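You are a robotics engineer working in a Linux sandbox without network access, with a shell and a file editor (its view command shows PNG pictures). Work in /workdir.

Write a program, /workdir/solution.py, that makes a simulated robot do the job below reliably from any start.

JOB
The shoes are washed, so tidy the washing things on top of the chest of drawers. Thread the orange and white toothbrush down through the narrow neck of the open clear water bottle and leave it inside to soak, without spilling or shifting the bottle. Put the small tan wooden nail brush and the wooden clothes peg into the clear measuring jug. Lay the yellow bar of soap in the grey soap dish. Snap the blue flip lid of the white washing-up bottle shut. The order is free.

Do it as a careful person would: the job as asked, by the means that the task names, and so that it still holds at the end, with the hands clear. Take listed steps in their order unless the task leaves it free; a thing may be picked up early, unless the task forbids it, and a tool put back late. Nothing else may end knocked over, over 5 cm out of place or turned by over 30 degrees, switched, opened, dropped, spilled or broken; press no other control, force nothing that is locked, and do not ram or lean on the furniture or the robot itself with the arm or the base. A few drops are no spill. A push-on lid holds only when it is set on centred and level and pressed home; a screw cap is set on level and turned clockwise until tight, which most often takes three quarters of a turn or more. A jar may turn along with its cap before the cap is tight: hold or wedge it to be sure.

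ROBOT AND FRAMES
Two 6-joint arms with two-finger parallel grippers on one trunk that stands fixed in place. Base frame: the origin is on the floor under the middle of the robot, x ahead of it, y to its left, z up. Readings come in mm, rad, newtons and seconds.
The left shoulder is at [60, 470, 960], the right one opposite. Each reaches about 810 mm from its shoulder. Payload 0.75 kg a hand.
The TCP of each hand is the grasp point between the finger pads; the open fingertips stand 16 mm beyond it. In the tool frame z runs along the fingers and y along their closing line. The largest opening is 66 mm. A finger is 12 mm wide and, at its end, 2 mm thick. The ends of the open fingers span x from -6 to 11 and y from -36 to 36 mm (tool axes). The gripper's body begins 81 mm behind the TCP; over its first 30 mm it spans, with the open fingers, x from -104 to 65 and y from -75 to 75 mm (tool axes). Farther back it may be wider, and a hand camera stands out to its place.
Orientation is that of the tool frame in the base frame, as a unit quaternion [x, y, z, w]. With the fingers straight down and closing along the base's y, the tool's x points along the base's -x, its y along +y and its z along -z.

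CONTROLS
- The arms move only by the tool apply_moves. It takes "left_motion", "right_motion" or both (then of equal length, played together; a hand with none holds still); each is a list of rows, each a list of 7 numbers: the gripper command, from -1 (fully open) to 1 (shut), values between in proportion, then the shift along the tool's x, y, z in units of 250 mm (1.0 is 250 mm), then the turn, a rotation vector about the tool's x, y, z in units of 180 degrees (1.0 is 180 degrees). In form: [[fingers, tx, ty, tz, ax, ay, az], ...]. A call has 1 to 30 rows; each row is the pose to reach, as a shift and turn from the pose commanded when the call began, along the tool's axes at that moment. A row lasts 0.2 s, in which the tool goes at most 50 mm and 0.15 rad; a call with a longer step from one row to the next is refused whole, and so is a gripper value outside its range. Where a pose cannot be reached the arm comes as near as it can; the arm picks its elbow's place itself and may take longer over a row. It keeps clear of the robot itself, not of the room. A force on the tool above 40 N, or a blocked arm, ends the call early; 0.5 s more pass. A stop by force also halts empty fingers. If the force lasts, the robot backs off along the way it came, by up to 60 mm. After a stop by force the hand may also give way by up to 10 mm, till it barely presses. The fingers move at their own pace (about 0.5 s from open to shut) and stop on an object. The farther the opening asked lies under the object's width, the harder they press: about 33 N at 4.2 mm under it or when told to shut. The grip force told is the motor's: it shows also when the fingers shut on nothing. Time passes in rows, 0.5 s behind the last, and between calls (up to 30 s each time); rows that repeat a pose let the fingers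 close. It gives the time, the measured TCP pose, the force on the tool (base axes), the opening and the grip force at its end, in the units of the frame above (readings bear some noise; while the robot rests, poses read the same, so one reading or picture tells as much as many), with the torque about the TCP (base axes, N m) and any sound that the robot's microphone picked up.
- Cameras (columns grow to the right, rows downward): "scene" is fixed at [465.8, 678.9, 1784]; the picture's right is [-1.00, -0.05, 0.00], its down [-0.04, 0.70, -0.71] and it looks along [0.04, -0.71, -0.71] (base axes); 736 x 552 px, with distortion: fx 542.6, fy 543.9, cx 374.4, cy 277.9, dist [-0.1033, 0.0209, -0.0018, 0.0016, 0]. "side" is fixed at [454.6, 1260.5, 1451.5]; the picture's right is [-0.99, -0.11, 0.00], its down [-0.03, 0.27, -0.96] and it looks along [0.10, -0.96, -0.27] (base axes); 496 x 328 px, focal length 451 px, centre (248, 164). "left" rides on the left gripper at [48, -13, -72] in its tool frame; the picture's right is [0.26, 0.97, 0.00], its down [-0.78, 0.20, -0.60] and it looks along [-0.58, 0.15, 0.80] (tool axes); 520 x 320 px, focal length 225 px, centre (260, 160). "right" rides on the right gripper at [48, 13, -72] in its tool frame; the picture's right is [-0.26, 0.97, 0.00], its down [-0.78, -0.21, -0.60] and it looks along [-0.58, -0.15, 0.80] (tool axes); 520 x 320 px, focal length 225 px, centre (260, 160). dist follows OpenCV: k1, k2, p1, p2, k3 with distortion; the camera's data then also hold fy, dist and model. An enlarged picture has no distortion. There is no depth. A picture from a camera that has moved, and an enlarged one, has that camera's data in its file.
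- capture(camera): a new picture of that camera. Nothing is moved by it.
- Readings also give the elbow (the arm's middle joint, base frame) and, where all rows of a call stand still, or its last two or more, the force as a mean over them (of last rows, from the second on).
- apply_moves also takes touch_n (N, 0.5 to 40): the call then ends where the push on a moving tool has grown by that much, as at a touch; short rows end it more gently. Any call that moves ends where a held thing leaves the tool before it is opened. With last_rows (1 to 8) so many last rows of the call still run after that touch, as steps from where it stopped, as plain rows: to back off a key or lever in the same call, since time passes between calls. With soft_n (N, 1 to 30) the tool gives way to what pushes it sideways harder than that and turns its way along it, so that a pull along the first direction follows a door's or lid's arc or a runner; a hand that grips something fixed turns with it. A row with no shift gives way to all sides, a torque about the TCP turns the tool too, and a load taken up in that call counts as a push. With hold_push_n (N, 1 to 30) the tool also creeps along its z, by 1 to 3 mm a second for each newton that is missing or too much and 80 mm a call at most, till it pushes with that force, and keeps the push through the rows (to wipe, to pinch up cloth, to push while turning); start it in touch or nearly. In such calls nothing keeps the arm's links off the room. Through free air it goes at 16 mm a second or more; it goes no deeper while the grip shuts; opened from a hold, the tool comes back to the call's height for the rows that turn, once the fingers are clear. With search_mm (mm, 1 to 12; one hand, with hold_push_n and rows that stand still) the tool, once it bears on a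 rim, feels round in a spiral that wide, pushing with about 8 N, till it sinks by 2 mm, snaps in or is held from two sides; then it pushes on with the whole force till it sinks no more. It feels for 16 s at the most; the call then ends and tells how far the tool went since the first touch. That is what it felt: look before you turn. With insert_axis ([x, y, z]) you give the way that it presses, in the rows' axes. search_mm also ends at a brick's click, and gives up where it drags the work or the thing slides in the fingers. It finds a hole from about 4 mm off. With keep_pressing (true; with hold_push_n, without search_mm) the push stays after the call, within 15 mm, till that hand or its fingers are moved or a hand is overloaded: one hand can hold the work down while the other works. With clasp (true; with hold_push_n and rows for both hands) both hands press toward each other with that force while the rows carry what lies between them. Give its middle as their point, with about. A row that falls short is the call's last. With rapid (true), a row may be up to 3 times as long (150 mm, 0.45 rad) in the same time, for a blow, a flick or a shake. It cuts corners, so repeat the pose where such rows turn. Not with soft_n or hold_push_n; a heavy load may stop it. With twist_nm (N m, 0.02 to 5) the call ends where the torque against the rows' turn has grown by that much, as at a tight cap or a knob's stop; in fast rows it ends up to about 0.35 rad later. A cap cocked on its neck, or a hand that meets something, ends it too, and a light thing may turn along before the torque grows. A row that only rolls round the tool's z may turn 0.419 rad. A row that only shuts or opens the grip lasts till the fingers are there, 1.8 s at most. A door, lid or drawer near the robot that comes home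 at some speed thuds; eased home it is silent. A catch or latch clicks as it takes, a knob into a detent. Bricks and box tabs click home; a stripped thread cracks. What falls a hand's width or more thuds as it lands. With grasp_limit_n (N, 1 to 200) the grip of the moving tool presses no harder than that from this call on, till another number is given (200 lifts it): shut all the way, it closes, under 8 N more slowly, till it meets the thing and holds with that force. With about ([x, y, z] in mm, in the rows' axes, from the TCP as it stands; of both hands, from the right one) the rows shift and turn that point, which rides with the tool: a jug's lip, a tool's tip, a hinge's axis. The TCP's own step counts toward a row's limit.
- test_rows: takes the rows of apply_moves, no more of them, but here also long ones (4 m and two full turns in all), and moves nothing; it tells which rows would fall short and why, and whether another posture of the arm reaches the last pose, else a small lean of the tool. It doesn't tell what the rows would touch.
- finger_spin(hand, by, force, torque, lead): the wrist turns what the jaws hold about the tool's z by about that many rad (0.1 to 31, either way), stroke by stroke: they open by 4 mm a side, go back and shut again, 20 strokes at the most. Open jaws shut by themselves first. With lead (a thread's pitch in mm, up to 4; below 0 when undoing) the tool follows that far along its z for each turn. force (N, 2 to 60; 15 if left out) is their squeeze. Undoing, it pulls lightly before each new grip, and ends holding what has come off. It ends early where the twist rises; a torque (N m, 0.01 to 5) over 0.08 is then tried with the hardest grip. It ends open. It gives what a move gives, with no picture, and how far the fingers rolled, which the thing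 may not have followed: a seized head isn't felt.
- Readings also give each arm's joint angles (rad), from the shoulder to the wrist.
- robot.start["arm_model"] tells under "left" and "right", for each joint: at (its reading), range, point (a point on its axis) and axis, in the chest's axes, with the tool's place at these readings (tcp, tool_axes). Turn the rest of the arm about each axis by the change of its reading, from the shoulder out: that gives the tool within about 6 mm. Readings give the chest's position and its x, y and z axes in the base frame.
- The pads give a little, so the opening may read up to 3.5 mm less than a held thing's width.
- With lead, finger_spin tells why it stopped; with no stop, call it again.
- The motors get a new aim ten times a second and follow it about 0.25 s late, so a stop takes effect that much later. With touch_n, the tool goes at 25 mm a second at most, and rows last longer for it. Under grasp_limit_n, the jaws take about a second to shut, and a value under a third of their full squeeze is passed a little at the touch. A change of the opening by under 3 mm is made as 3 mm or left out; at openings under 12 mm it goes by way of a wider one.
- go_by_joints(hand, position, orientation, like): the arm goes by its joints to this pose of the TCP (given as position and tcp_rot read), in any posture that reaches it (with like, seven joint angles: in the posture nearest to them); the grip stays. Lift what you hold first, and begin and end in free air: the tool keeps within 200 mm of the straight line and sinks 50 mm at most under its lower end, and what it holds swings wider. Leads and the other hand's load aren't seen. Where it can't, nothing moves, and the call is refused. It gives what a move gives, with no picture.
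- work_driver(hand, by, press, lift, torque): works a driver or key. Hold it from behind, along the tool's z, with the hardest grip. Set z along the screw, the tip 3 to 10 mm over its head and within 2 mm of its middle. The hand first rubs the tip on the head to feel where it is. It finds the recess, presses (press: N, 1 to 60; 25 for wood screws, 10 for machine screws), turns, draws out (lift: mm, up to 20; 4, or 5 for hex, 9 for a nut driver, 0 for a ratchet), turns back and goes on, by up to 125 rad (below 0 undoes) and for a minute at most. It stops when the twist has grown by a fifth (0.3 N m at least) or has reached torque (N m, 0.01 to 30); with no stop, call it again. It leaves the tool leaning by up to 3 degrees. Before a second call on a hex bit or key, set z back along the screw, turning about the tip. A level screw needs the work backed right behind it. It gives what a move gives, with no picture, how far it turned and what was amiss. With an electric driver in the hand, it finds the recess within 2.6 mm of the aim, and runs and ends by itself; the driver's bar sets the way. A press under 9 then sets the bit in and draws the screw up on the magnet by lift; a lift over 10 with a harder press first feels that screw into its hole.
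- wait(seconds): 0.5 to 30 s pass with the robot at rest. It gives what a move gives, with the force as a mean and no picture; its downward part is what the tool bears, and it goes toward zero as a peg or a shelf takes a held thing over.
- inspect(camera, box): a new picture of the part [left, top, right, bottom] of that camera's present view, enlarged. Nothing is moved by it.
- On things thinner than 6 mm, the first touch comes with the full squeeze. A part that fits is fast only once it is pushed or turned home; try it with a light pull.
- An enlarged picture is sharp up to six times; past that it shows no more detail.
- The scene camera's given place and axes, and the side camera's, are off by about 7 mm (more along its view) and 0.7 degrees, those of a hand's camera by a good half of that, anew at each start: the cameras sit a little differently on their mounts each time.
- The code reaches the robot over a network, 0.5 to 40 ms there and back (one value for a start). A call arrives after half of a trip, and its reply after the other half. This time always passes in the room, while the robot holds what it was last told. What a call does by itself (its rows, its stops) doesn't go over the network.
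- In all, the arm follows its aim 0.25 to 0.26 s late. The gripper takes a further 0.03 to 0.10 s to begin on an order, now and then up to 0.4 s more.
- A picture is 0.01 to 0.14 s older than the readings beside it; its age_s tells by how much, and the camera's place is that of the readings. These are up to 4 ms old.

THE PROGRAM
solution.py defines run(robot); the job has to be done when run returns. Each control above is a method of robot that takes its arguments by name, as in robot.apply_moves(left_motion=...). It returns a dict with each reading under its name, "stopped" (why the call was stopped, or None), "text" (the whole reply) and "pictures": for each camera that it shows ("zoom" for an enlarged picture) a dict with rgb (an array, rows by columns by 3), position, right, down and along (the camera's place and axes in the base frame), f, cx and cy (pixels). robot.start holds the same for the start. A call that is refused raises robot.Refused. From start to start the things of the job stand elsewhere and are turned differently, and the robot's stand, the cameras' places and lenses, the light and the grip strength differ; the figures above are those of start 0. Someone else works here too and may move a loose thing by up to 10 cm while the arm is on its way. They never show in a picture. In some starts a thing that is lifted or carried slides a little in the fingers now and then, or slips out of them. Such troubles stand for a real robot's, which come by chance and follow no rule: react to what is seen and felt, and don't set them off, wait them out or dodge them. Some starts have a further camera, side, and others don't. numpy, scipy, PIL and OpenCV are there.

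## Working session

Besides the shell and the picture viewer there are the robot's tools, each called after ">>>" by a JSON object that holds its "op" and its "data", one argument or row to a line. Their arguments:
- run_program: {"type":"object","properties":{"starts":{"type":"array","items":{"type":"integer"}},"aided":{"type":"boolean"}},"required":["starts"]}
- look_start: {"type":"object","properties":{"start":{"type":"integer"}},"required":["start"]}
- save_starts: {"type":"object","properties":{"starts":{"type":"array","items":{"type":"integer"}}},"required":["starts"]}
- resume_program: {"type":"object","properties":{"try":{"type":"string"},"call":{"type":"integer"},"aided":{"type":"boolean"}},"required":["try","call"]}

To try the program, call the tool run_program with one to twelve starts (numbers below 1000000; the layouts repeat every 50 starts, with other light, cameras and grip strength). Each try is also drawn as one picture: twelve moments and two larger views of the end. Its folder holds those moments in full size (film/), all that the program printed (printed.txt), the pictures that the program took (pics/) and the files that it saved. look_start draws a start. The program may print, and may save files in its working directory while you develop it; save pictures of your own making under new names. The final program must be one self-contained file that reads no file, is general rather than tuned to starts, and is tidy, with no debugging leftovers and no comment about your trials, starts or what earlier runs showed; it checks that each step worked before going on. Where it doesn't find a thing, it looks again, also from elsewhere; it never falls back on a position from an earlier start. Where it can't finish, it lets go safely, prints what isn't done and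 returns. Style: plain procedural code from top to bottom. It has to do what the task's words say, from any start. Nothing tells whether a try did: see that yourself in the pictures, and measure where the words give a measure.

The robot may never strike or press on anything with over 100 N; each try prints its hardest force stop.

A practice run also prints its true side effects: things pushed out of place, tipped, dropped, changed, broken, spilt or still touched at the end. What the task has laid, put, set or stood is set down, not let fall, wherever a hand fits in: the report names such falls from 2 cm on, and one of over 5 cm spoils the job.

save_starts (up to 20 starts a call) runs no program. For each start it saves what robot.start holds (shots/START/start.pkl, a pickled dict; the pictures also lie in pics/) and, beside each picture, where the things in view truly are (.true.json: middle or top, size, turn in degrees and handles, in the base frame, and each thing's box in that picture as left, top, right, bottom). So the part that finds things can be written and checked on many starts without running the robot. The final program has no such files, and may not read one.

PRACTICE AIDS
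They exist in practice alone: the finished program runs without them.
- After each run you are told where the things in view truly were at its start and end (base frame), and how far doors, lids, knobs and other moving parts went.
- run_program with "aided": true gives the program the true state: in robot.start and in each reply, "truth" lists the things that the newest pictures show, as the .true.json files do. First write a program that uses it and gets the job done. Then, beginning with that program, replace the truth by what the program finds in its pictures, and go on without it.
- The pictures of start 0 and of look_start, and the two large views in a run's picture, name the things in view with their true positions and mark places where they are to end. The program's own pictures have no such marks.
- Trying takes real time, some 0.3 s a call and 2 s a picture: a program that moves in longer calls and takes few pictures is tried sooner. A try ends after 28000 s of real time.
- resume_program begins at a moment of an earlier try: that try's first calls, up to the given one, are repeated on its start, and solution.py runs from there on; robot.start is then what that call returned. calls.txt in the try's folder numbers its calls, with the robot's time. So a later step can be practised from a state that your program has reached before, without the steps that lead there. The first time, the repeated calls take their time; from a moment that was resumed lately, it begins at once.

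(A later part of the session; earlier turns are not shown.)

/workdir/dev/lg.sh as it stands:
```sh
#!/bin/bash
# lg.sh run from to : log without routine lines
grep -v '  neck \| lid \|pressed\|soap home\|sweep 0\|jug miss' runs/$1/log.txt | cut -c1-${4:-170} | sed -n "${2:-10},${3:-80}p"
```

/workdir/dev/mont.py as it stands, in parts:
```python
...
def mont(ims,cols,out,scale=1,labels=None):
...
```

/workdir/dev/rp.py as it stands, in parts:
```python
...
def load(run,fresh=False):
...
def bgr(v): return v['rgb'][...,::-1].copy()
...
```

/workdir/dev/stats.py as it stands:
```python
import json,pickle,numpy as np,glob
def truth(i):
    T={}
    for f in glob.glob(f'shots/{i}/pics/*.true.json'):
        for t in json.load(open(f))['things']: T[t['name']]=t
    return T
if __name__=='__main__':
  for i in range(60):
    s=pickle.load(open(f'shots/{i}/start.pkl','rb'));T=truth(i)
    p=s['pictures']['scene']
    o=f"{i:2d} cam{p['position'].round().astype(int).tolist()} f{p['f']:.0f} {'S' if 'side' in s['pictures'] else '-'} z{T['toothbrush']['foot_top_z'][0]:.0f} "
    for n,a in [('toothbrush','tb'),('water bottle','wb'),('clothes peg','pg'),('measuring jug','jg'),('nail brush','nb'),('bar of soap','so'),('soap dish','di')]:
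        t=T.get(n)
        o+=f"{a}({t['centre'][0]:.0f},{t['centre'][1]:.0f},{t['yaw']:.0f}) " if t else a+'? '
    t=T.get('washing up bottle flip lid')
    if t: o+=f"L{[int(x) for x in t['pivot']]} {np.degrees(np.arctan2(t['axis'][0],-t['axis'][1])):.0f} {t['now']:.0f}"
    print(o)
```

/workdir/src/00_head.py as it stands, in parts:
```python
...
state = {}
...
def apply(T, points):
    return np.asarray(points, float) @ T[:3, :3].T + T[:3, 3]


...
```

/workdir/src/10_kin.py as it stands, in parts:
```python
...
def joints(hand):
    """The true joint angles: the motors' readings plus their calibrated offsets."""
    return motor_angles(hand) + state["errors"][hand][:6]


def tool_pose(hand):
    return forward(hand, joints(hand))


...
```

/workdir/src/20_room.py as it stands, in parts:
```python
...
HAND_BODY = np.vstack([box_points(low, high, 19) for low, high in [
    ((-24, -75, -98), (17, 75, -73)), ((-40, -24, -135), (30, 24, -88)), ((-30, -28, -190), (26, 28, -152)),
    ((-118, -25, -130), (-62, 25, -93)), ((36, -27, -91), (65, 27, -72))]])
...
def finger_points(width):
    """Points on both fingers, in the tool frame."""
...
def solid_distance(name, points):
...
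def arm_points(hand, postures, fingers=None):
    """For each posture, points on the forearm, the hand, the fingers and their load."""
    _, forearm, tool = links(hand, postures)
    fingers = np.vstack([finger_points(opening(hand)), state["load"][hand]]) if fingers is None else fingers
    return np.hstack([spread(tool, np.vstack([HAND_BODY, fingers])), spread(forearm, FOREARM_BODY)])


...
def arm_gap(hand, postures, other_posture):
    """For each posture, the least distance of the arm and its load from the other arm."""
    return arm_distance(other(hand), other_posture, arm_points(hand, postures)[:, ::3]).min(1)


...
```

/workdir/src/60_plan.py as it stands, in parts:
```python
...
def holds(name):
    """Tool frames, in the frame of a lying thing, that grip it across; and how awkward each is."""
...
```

```bash
cd /workdir; dev/lg.sh 020_start224 24 90 150; echo =====; dev/lg.sh 020_start229 10 120 130
```

```text
[127 238s] peg regrasp 55 2 left
[133 250s] sight peg [469.7  96.4] 99 support 2.79 3
[135 255s] grasp miss [-0.5 -0.3  0.3]
[137 258s] bring peg cost 38 [578.4  70.9 992.6]
[141 267s] sight jug [573.5  73.2] 0 support 1.14 2
[144 267s] hold peg [-0.5 -0.4 -0.2] [ 1.2 -0.1  0.3] support 1.83 3 w 10.9
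[145 268s] stop left stopped in row 4 (left hand): the force on the tool passed its limit at 40  q3 0.65
[155 279s] filling jug 7.6 2.0
[161 287s] sight water bottle [ 703.8 -296.4] 0 support 0.38 4
[164 294s] sight water bottle [ 703.5 -295.9] 0 support 0.83 2
[164 294s] --- nail brush direct 37 left
[164 294s] nail brush regrasp 46 0 right
[171 318s] sight nail brush [398.4 -86.4] 9 support 2.58 3
[177 328s] stop left stopped in row 2 (left hand): the force on the tool passed its limit at 40  q3 0.66
[181 332s] grasp miss [-0.3  0.6 -1.5]
[183 335s] bring nail brush cost 29 [ 576.6   69.2 1001.4]
[184 339s] stop left stopped in row 16 (left hand): the force on the tool passed its limit at 40 q3 0.54
[187 341s] stop left stopped in row 4 (left hand): the force on the tool passed its limit at 40  q3 0.58
[190 344s] stop left stopped in row 4 (left hand): the force on the tool passed its limit at 40  q3 0.60
[193 347s] stop left stopped in row 4 (left hand): the force on the tool passed its limit at 40  q3 0.63
[196 350s] stop left stopped in row 4 (left hand): the force on the tool passed its limit at 40  q3 0.65
[199 353s] stop left stopped in row 3 (left hand): the force on the tool passed its limit at 40  q3 0.67
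[202 355s] stop left stopped in row 2 (left hand): the force on the tool passed its limit at 40  q3 0.69
[208 362s] sight jug [573.8  73.4] 85 support 1.14 2
[211 362s] hold nail brush [-0.7 -0.2  1.3] [-6. -1. -0.] support 0.94 3 w 35.5
[219 371s] filling jug 66.4 2.0
[225 378s] --- toothbrush direct 4 right
[230 392s] sight toothbrush [ 525.6 -161.2] 106 support 0.78 2
[232 398s] grasp miss [-0.1 -0.2  1. ]
[234 401s] bring toothbrush cost 4 [ 692.5 -292.5 1090. ]
[238 411s] sight water bottle [ 703.7 -295.9] 0 support 0.60 2
[240 411s] hold toothbrush [-0.4 -0.1 -1.1] [-0.9 -0.1 -0.4] support 1.31 2 w 13.3
[242 411s] hold toothbrush [-1.8  0.1  0.2] [-1.6  0.2  0.3] support 1.18 2 w 13.3
[254 422s] enter True 0.5,-1.3,5.5 0.5,-1.2,5.6 0.8,-0.8,2.8 0.2,-0.8,1.3 -0.4,-0.9,-0.9 -0.1,0.4,-1.6 -0.8,0.6,-1.9 -0.3,0.8,-6.5 0.2,0.9,-7.9 0.2,0.
[263 437s] down 1,1,-2 0,1,-1 1,1,-2 2,-1,-1 0,-1,-2 -1,-0,2 -1,-0,1 -1,0,1 -1,-1,1
[267 440s] filling water bottle 4.8 1.9
[277 450s] filling jug 120.2 1.0
[278 450s] filling jug 118.4 1.0
[279 450s] filling water bottle 13.4 1.0
All done.
=====
[54 118s] sight washing-up bottle [ 636.9 -187.5] 0 support 1.10 3
   # 64 apply_moves {'heard': 'click'}
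[77 147s] --- soap direct 2 right
[83 161s] sight soap [359.8   1.4] 54 support 2.29 3
[85 167s] grasp miss [-1.   0.6  0.1]
[87 170s] bring soap cost 2 [ 439.2 -199.4  887.5]
[92 176s] sight dish [ 439.6 -202.5] 85 support 1.08 3
[95 176s] hold soap [ 0.5  0.2 -2.8] [ 0.5  0.5 -0.1] support 1.46 3 w 53.4
[110 192s] --- peg direct 21 left
[117 211s] sight peg [396.4 330.8] 116 support 2.48 3
The peg has been moved.
[126 224s] --- peg direct 21 left
[132 244s] sight peg [397.2 329.6] 116 support 2.06 3
[134 249s] grasp miss [-0.3 -0.8  0.7]
[136 252s] bring peg cost 20 [643.8 299.5 963.8]
[138 258s] stop right stopped in row 3 (right hand): the force on the tool passed its limit at 40 q3 0.64
[141 261s] stop right stopped in row 4 (right hand): the force on the tool passed its limit at 40 q3 0.66
[147 265s] sight jug [624.6 300.7] 0 support 0.83 3
[150 265s] hold peg [-0.1  0.4  2.7] [-1.8 -1.9 -0.4] support 1.81 3 w 11.2
[159 276s] filling jug 15.0 2.6
[168 288s] --- nail brush direct 24 left
[174 312s] sight nail brush [351.8 231.5] 37 support 2.12 3
[177 318s] grasp miss [-0.6 -0.5 -0.7]
[179 322s] stop left stopped in row 5 (left hand): the held thing left the tool; the commanded p q3 1.61
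The left arm was stopped in row 5 (left hand): the held thing left the tool; the commanded pose is now the measured one
The nail brush slipped out of the fingers.
[203 370s] sight nail brush [357.7 231.2] 37 support 1.08 10
[209 370s] --- nail brush direct 24 left
[215 395s] sight nail brush [357.7 231.5] 36 support 2.35 3
[217 401s] grasp miss [-0.5  0.8  0.3]
[219 404s] bring nail brush cost 22 [629.5 300.5 994.8]
[223 412s] sight jug [624.5 300.8] 35 support 0.80 2
[226 412s] hold nail brush [-0.4  0.3  4.4] [ 3.4 -3.  -0.1] support 1.44 3 w 35.2
[234 421s] filling jug 226.2 2.0
[242 429s] sight jug [624.3 299.7] 35 support 0.36 6
[245 435s] sight jug [623.4 299. ] 35 support 0.93 2
[245 435s] --- toothbrush direct 9 left
[252 453s] sight toothbrush [481.1 191. ] -100 support 1.94 3
[255 460s] grasp miss [-0.   0.7  0.1]
[257 463s] bring toothbrush cost 7 [ 644.5  126.4 1090. ]
[258 466s] stop left stopped in row 7 (left hand): the held thing left the tool; the commanded p q3 1.13
The left arm was stopped in row 7 (left hand): the held thing left the tool; the commanded pose is now the measured one
The toothbrush slipped out of the fingers.
[266 483s] filling water bottle 0.2 1.0
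[271 493s] sight water bottle [655.3 128.5] 0 support 1.33 3
[274 493s] filling water bottle 0.0 3.0
[300 541s] sight toothbrush [511.3 252. ] -94 support 2.38 10
[300 541s] --- toothbrush direct inf None
[300 541s] toothbrush regrasp 20 6 left
[306 541s] sight jug [624.  299.7] 35 support 0.36 6
[309 550s] sight jug [623.4 299.9] 35 support 0.78 2
[309 550s] --- toothbrush direct inf None
[309 550s] toothbrush regrasp 20 6 left
[316 559s] --- toothbrush direct inf None
[316 559s] toothbrush regrasp 20 6 left
[323 579s] sight toothbrush [512.4 252.3] -94 support 1.86 3
[325 585s] grasp miss [-0.7  0.1  1.2]
[327 588s] lay down toothbrush [403.  148.7 873.9] 0.0
[344 614s] filling jug 252.3 1.0
[345 614s] filling jug 252.1 1.0
[351 614s] --- toothbrush direct 6 left
[357 636s] sight toothbrush [404.8 147.2] 92 support 1.10 2
[359 642s] grasp miss [-0.3  0.5 -0.3]
[361 645s] bring toothbrush cost 6 [ 648.6  137.  1090. ]
[365 652s] sight water bottle [654.9 127.2] 0 support 0.56 2
[367 652s] hold toothbrush [ 4.2  0.8 -5.1] [38.6  1.9 -0.6] support 1.01 2 w 8.0
[367 652s] bring toothbrush cost 3 [ 645.6  139.7 1090. ]
[371 657s] sight water bottle [655.8 127.4] 0 support 0.20 2
[374 661s] sight water bottle [655.4 127.4] 0 support 1.14 4
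[376 661s] hold toothbrush [-1.9 -0.5 -0.9] [-24.3   0.   -0.4] support 1.29 2 w 8.0
[378 661s] hold toothbrush [-1.2  0.1 -4. ] [157.5   0.4   8.3] support 1.47 2 w 8.0
[393 680s] enter True 0.7,-0.3,8.2 1.1,-0.1,5.9 -0.3,-0.8,6.9 -0.2,-1.2,4.8 -0.4,-0.7,2.3 1.0,-0.6,0.4 1.1,-0.2,0.5 1.2,-0.2,-2.8 
[402 696s] down 0,-0,0 -0,-0,0 -0,-1,-2 -0,0,-3 0,-1,-4 -0,-1,-2 -1,-2,-2 0,0,-2 -1,-0,-1
[406 698s] filling water bottle 3.5 2.0
[417 709s] filling jug 250.8 1.0
[418 709s] filling jug 250.9 1.0
[419 709s] filling water bottle 17.4 1.0
All done.
```

```bash
cd /workdir; cat dev/rp.py | head -50; cat dev/mont.py; ls runs/020_start231/pics | sed -n 1,400p | awk -F_ '$1>=244 && $1<=283' | tr '\n' ' '; sed -n 264,277p runs/020_start231/calls.txt | cut -c1-200
```

```text
"offline replay helpers: from rp import *"
import sys,glob,pickle,os,time
os.environ['OMP_NUM_THREADS']='1';os.environ['OPENBLAS_NUM_THREADS']='1'
sys.path.insert(0,'/workdir/dev');os.chdir('/workdir')
for _f in sorted(glob.glob('/workdir/src/*.py')): exec(compile(open(_f).read(),_f,'exec'))
from mont import mont
from stats import truth
np.set_printoptions(precision=1,suppress=True,linewidth=200,legacy='1.25')
class _R: pass
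for _f in glob.glob("v/[ab].png"): os.remove(_f)
def last(k=1): return sorted(glob.glob('runs/*'))[-k]
def load(run,fresh=False):
    if not run.startswith('runs'): run=glob.glob('runs/*'+run)[-1] if not os.path.exists('runs/'+run) else 'runs/'+run
    d=pickle.load(open(run+'/dev.pkl','rb'));state.clear();state.update(d['state'])
    pics=[p for p in sorted(glob.glob(run+'/pics/*.png'),key=lambda p:int(os.path.basename(p).split('_')[0])) if not os.path.basename(p).startswith('000')]
    V=d['views']
    for v,p in zip(V,pics): v['rgb']=cv2.imread(p)[...,::-1].copy();v['file']=p
    r=_R();r.start=pickle.load(open('shots/0/start.pkl','rb'));state['robot']=r;state['reading']=V[-1]['reading'];state['log']=d['log']
    state['grain']={}
    if fresh: state.update(errors={c:0*s for c,s in ERROR_SIZES.items()},matches=[],wood={})
    if len(state['errors']['left'])==12: state['errors']={c:0*s for c,s in ERROR_SIZES.items()}
    if not fresh and os.path.exists(run+'/fix.pkl'): state.update(pickle.load(open(run+'/fix.pkl','rb')))
    for v in V: placed(v)
    return V
def bgr(v): return v['rgb'][...,::-1].copy()
def dots(im,v,P,c=(0,255,0),r=1):
    for u in project(v,np.reshape(P,(-1,3))):
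        if np.abs(u).max()<5000: cv2.circle(im,(int(u[0]*8),int(u[1]*8)),int(r*8),c,-1,cv2.LINE_AA,3)
    return im
def shot(i):
    "state from a saved start; gives the undistorted whole scene view"
    r=_R();r.start=pickle.load(open(f'shots/{i}/start.pkl','rb'));state.clear()
    state.update(robot=r,reading=r.start,errors={c:0*s for c,s in ERROR_SIZES.items()},wood={},grain={},matches=[],things={})
    state['mounts']={c:mount(c,r.start['pictures'][c]) for c in ERROR_SIZES}
    p=r.start['pictures']['scene'];v=make_view('scene',p)
    K=v['K'].copy();K[1,1]=p['fy'];v['rgb']=cv2.undistort(v['rgb'],K,np.array(p['dist']),None,v['K']);return v
def plane(v,o,a,b,ar,br,s,step=10,lab=20):
    "view rectified onto the plane o + a*u + b*w (w up), with a mm grid"
    U,W=np.meshgrid(np.arange(ar[0],ar[1],1/s),np.arange(br[1],br[0],-1/s))
    px=project(v,o+U[...,None]*a+W[...,None]*b).astype(np.float32)
    im=cv2.remap(bgr(v),px[...,0],px[...,1],cv2.INTER_LINEAR)
    for u in range(-(-ar[0]//step)*step,ar[1],step):
        for w in range(-(-br[0]//step)*step,br[1],step):
            x,y=int((u-ar[0])*s),int((br[1]-w)*s);cv2.circle(im,(x,y),1,(0,255,0) if u and w else (0,0,255),-1)
            if u%lab==0: cv2.putText(im,str(u),(x-8,im.shape[0]-3),0,.35,(0,255,255))
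            if w%lab==0: cv2.putText(im,str(w),(1,y+3),0,.35,(0,255,255))
    return im
def tp(v,n):
    t=v['truth'][n];return frame([*t['centre'][:2],t['foot_top_z'][0]],turn(2,np.radians(t['yaw'])))
def at(v):
import sys,cv2,numpy as np
def mont(ims,cols,out,scale=1,labels=None):
    ims=[cv2.imread(i) if isinstance(i,str) else i for i in ims]
    ims=[cv2.resize(i,None,fx=scale,fy=scale,interpolation=cv2.INTER_AREA if scale<1 else cv2.INTER_CUBIC) for i in ims]
    h=max(i.shape[0] for i in ims);w=max(i.shape[1] for i in ims)
    rows=(len(ims)+cols-1)//cols
    M=np.zeros((rows*h,cols*w,3),np.uint8)
    for k,i in enumerate(ims):
        if i.ndim==2: i=cv2.cvtColor(i,cv2.COLOR_GRAY2BGR)
        i=i.copy()
        if labels: cv2.putText(i,str(labels[k]),(3,14),0,0.5,(0,255,255),1)
        M[k//cols*h:k//cols*h+i.shape[0],k%cols*w:k%cols*w+i.shape[1]]=i
    cv2.imwrite(out,M)
if __name__=='__main__':
    mont(sys.argv[4:],int(sys.argv[2]),sys.argv[1],float(sys.argv[3]),[s.split('/')[-1] for s in sys.argv[4:]])
249_zoom.json 249_zoom.png 250_zoom.json 250_zoom.png 254_zoom.json 254_zoom.png 255_zoom.json 255_zoom.png 256_zoom.json 256_zoom.png 257_zoom.json 257_zoom.png 258_zoom.json 258_zoom.png 259_zoom.json 259_zoom.png 262_right.json 262_right.png 263_zoom.json 263_zoom.png 264_zoom.json 264_zoom.png 276_zoom.json 276_zoom.png 277_zoom.json 277_zoom.png 278_zoom.json 278_zoom.png 279_zoom.json 279_zoom.png 280_zoom.json 280_zoom.png 281_zoom.json 281_zoom.png 264 422.0 s apply_moves
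265 422.8 s apply_moves
266 423.5 s apply_moves
267 424.6 s apply_moves
268 425.9 s apply_moves
269 427.3 s apply_moves
270 428.6 s apply_moves
271 429.9 s apply_moves
272 431.3 s apply_moves
273 432.6 s apply_moves
274 433.9 s apply_moves
275 435.5 s apply_moves
276 440.6 s apply_moves
277 441.6 s apply_moves
```

```bash
cd /workdir; sed -n '50,80p' dev/rp.py; cat > /tmp/a.py <<'EOF'
import sys; sys.path.insert(0,'/workdir/dev')
from rp import *
V=load('020_start231')
vs=[v for v in V if 246<=v['n']<=282]
v=[v for v in V if v['n']==253][0]
state['things']=v['things'];state['errors']=v['errors']
np.set_printoptions(precision=2)
for n,k,r in state['log']:
    if 271<=n<=275 or 369<=n<=371:
        state['reading']=r
        T=tool_pose('right');print(n,T[:3,3]-state['things']['water bottle'][:3,3],'z',T[:3,2],'x',T[:3,0],'q',joints('right'),r['right_wrist_force'])
        P=arm_points('right',joints('right')[None],finger_points(13))[0]
        print('    ',{nm:round(float(solid_distance(nm,P).min())) for nm in state['things']},arm_gap('right',joints('right')[None],joints('left')))
mont([bgr(v) for v in vs if v['n'] in (247,248,250,251,252,253)],3,'v/a.png',0.6)
EOF
python3 /tmp/a.py
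```

```text
def at(v):
    "set the state to the moment of a view"
    state['reading']=v['reading'];state['things']={k:x.copy() for k,x in v['things'].items()}
D=print
def TR(n): return ''
271 [ -7.5    6.03 291.39] z [ 0.53 -0.38  0.76] x [ 0.61 -0.45 -0.65] q [ 0.75  0.78  1.25 -2.42  1.79  2.01] [-0.1, -0.5, 5.1]
     {'dish': 155, 'jug': 250, 'water bottle': -7, 'washing-up bottle': 94, 'cap': 234, 'soap': 111} [117.6]
272 [ -8.46   6.83 278.05] z [ 0.52 -0.39  0.76] x [ 0.61 -0.45 -0.65] q [ 0.75  0.8   1.24 -2.42  1.82  2.02] [4.0, 2.4, 5.3]
     {'dish': 148, 'jug': 245, 'water bottle': -8, 'washing-up bottle': 95, 'cap': 225, 'soap': 103} [125.75]
273 [-10.63   8.8  261.26] z [ 0.52 -0.39  0.76] x [ 0.62 -0.44 -0.65] q [ 0.76  0.83  1.25 -2.41  1.85  2.05] [5.3, 4.5, 5.6]
     {'dish': 143, 'jug': 239, 'water bottle': -11, 'washing-up bottle': 98, 'cap': 214, 'soap': 95} [135.6]
274 [-13.16   9.   253.28] z [ 0.51 -0.38  0.77] x [ 0.64 -0.43 -0.64] q [ 0.76  0.85  1.26 -2.42  1.87  2.09] [-0.9, 0.8, 10.4]
     {'dish': 138, 'jug': 238, 'water bottle': -18, 'washing-up bottle': 98, 'cap': 209, 'soap': 88} [141.77]
275 [-12.71   9.78 239.7 ] z [ 0.51 -0.39  0.77] x [ 0.64 -0.43 -0.64] q [ 0.76  0.88  1.24 -2.41  1.89  2.1 ] [-13.2, -8.8, 10.4]
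     {'dish': 132, 'jug': 234, 'water bottle': -19, 'washing-up bottle': 95, 'cap': 200, 'soap': 81} [149.05]
369 [ -5.4    1.58 260.21] z [ 0.55 -0.43  0.71] x [ 0.58 -0.41 -0.7 ] q [ 0.76  0.82  1.24 -2.34  1.82  2.06] [4.1, 2.4, 4.3]
     {'dish': 149, 'jug': 243, 'water bottle': -12, 'washing-up bottle': 90, 'cap': 214, 'soap': 103} [132.]
370 [ -5.76   1.32 245.49] z [ 0.55 -0.44  0.71] x [ 0.58 -0.41 -0.7 ] q [ 0.76  0.85  1.24 -2.33  1.84  2.08] [3.6, 3.0, 6.2]
     {'dish': 140, 'jug': 240, 'water bottle': -19, 'washing-up bottle': 85, 'cap': 205, 'soap': 94} [139.26]
371 [ -7.75   3.37 233.4 ] z [ 0.55 -0.44  0.71] x [ 0.59 -0.4  -0.7 ] q [ 0.77  0.87  1.24 -2.33  1.87  2.11] [-11.9, -11.3, 7.3]
     {'dish': 132, 'jug': 236, 'water bottle': -18, 'washing-up bottle': 86, 'cap': 198, 'soap': 89} [146.49]
```

```bash
cd /workdir; ls -t dev /tmp/*.py | head -30; grep -l rebegin dev/* /tmp/*.py 2>/dev/null
```

```text
/tmp/a.py
/tmp/e.py
/tmp/t.py

dev:
final.sh
t8.py
wrap.py
lg.sh
names.py
see.py
t7.py
rp.py
cal.py
ed.py
lay.py
t6.py
t5.py
mk.sh
t4.py
chk2.py
design.py
chk.py
ba.py
runs
loc.py
tex.py
fr2.py
plot.py
t3.py
dev/t8.py
dev/wrap.py
```

```bash
cd /workdir; cat > /tmp/a.py <<'EOF'
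import sys; sys.path.insert(0,'/workdir/dev')
from rp import *
V=load('020_start231')
fr,aw=holds('toothbrush')
def neck_stop(hold):
    points = apply(hold, np.vstack([finger_points(14), HAND_BODY]))
    radius = np.hypot(points[:,1], points[:,2]-5)
    return (points[:,0] + 4 - np.interp(radius, (25, 33, 42, 50), (0, 20, 38, 300))).max()
# dense truth
def dense(hold):
    F=finger_points(14).reshape(-1,8,3)
    P=np.concatenate([F[:,:-1]*(1-s)+F[:,1:]*s for s in np.linspace(0,1,12)],1).reshape(-1,3)
    P=apply(hold,P);r=np.hypot(P[:,1],P[:,2]-5)
    return max(P[r<19,0].max(),P[r<36,0].max()-45)
for h,a in zip(fr,aw):
    if abs(h[1,2])<1e-6 and abs(apply(h,(2.5,0,11))[0]+76)<6:
        print('z down %.0f'%np.degrees(np.arcsin(h[0,2])),'x down %.1f'%h[0,0],'tcp %.1f'%h[0,3],'old %.1f new %.1f dense %.1f'%(h[0,3]+17,neck_stop(h),dense(h)))
EOF
python3 /tmp/a.py
```

```text
z down -50 x down 0.6 tcp -66.7 old -49.7 new 48.7 dense -33.7
z down -40 x down -0.8 tcp -65.3 old -48.3 new 100.8 dense -34.9
z down -40 x down 0.8 tcp -69.1 old -52.1 new 26.0 dense -45.7
z down -30 x down -0.9 tcp -67.3 old -50.3 new 66.1 dense -45.6
z down -30 x down 0.9 tcp -71.6 old -54.6 new -44.1 dense -53.4
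z down -20 x down -0.9 tcp -69.4 old -52.4 new -46.8 dense -53.5
z down -20 x down 0.9 tcp -74.1 old -57.1 new -53.3 dense -58.4
z down -10 x down -1.0 tcp -71.5 old -54.5 new -52.1 dense -58.4
z down -10 x down 1.0 tcp -76.4 old -59.4 new -56.9 dense -62.9
z down 0 x down -1.0 tcp -73.5 old -56.5 new -55.8 dense -62.3
z down 0 x down 1.0 tcp -78.5 old -61.5 new -60.7 dense -66.1
z down 10 x down -1.0 tcp -75.6 old -58.6 new -62.6 dense -65.9
z down 10 x down 1.0 tcp -80.5 old -63.5 new -65.4 dense -69.3
z down 20 x down -0.9 tcp -77.9 old -60.9 new -65.4 dense -69.3
z down 20 x down 0.9 tcp -82.6 old -65.6 new -66.1 dense -70.1
z down 30 x down -0.9 tcp -80.4 old -63.4 new -66.2 dense -70.2
z down 30 x down 0.9 tcp -84.7 old -67.7 new -66.2 dense -70.2
z down 40 x down -0.8 tcp -82.9 old -65.9 new -66.7 dense -70.7
z down 40 x down 0.8 tcp -86.7 old -69.7 new -66.7 dense -70.7
z down 50 x down -0.6 tcp -85.3 old -68.3 new -67.4 dense -71.4
```

```bash
cd /workdir; cat dev/t8.py; cat dev/lay.py
```

```text
def run(robot):
    rebegin(robot);h='left';state['grip'][h]=0;state['things']={};P=tool_pose(h)
    for sp in (16,8,4,2,8,4):
        for goal in (shifted(P,-70*UP),P):
            s=''
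            for k in range(8):
                ok=glide(h,goal,sp);s+=' %.0f(%.0fN q%.2f)'%(tool_pose(h)[2,3]-P[2,3],np.linalg.norm(state['reading']['left_wrist_force']),joints(h)[2])
                if ok: break
            D('RES',sp,s,tool_pose('right')[:3,3])
from rp import *
NAMES={'water bottle':'water bottle','jug':'measuring jug','dish':'soap dish','soap':'bar of soap','nail brush':'nail brush','peg':'clothes peg','toothbrush':'toothbrush','cap':'lid'}
def true_things(t):
    T={}
    for a,b in NAMES.items():
        if b in t: T[a]=frame([*t[b]['centre'][:2],t[b]['foot_top_z'][0]],turn(2,np.radians(t[b]['yaw'])))
    if 'jug' in T: T['jug']=T['jug']@frame([-14,0,0])
    if 'washing up bottle flip lid' in t: pv=np.array(t['washing up bottle flip lid']['pivot']);T['washing-up bottle']=frame([pv[0]+20,pv[1],TOP])
    return T
def setq(h,G):
    state['reading']=dict(state['reading']);state['reading'][h+'_position']=G[:3,3];state['reading'][h+'_tcp_rot']=Rotation.from_matrix(G[:3,:3]).as_quat()
def layout(i):
    shot(i);state['things']=true_things(truth(i));state['wall']=state['things']['washing-up bottle'][0,3]+100;state['load']=dict.fromkeys(HANDS,np.zeros((0,3)))
    c=state['things']['cap'][1,3] if 'cap' in state['things'] else state['things']['washing-up bottle'][1,3]+250
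    state['top']=np.array([[state['wall']-415,c-348],[state['wall']-5,c+348]])
    for h in HANDS: setq(h,frame(shoulder(h)+turn(2,np.radians(SIDE[h]*40))@[230,0,60],leaning(SIDE[h]*40,0,0)))
if __name__=='__main__':
  for i in range(int(sys.argv[1]),int(sys.argv[2])):
    layout(i);t=time.time();s='%2d '%i
    for n,e in (('soap',in_dish),('nail brush',in_jug),('peg',in_jug),('toothbrush',in_bottle)):
        if n not in state['things']: s+='| missing ';continue
        c,h,G=best_hold(n,e)
        if h is None: s+='| %s NONE            '%n[:3];continue
        s+='| %s %s %3.0f p%3.0f t%3.0f'%(n[:3],h[0],c,np.degrees(np.arcsin(G[0,2])),np.degrees(np.arcsin(G[2,1])))
        if e is in_jug: P=e(h,n,G)[0];s+=' f%3.0f'%(apply(P@np.linalg.inv(G),body_points(n))[:,2].min()-TOP-3)
    print(s,'%.0fs'%(time.time()-t),flush=True)
def start_of(run): return int(run.split('start')[1])
def first_things(V): 
    t={}
    for v in V[::-1]:
        if v['n']<42: t.update(v['truth'])
    return true_things(t)
```

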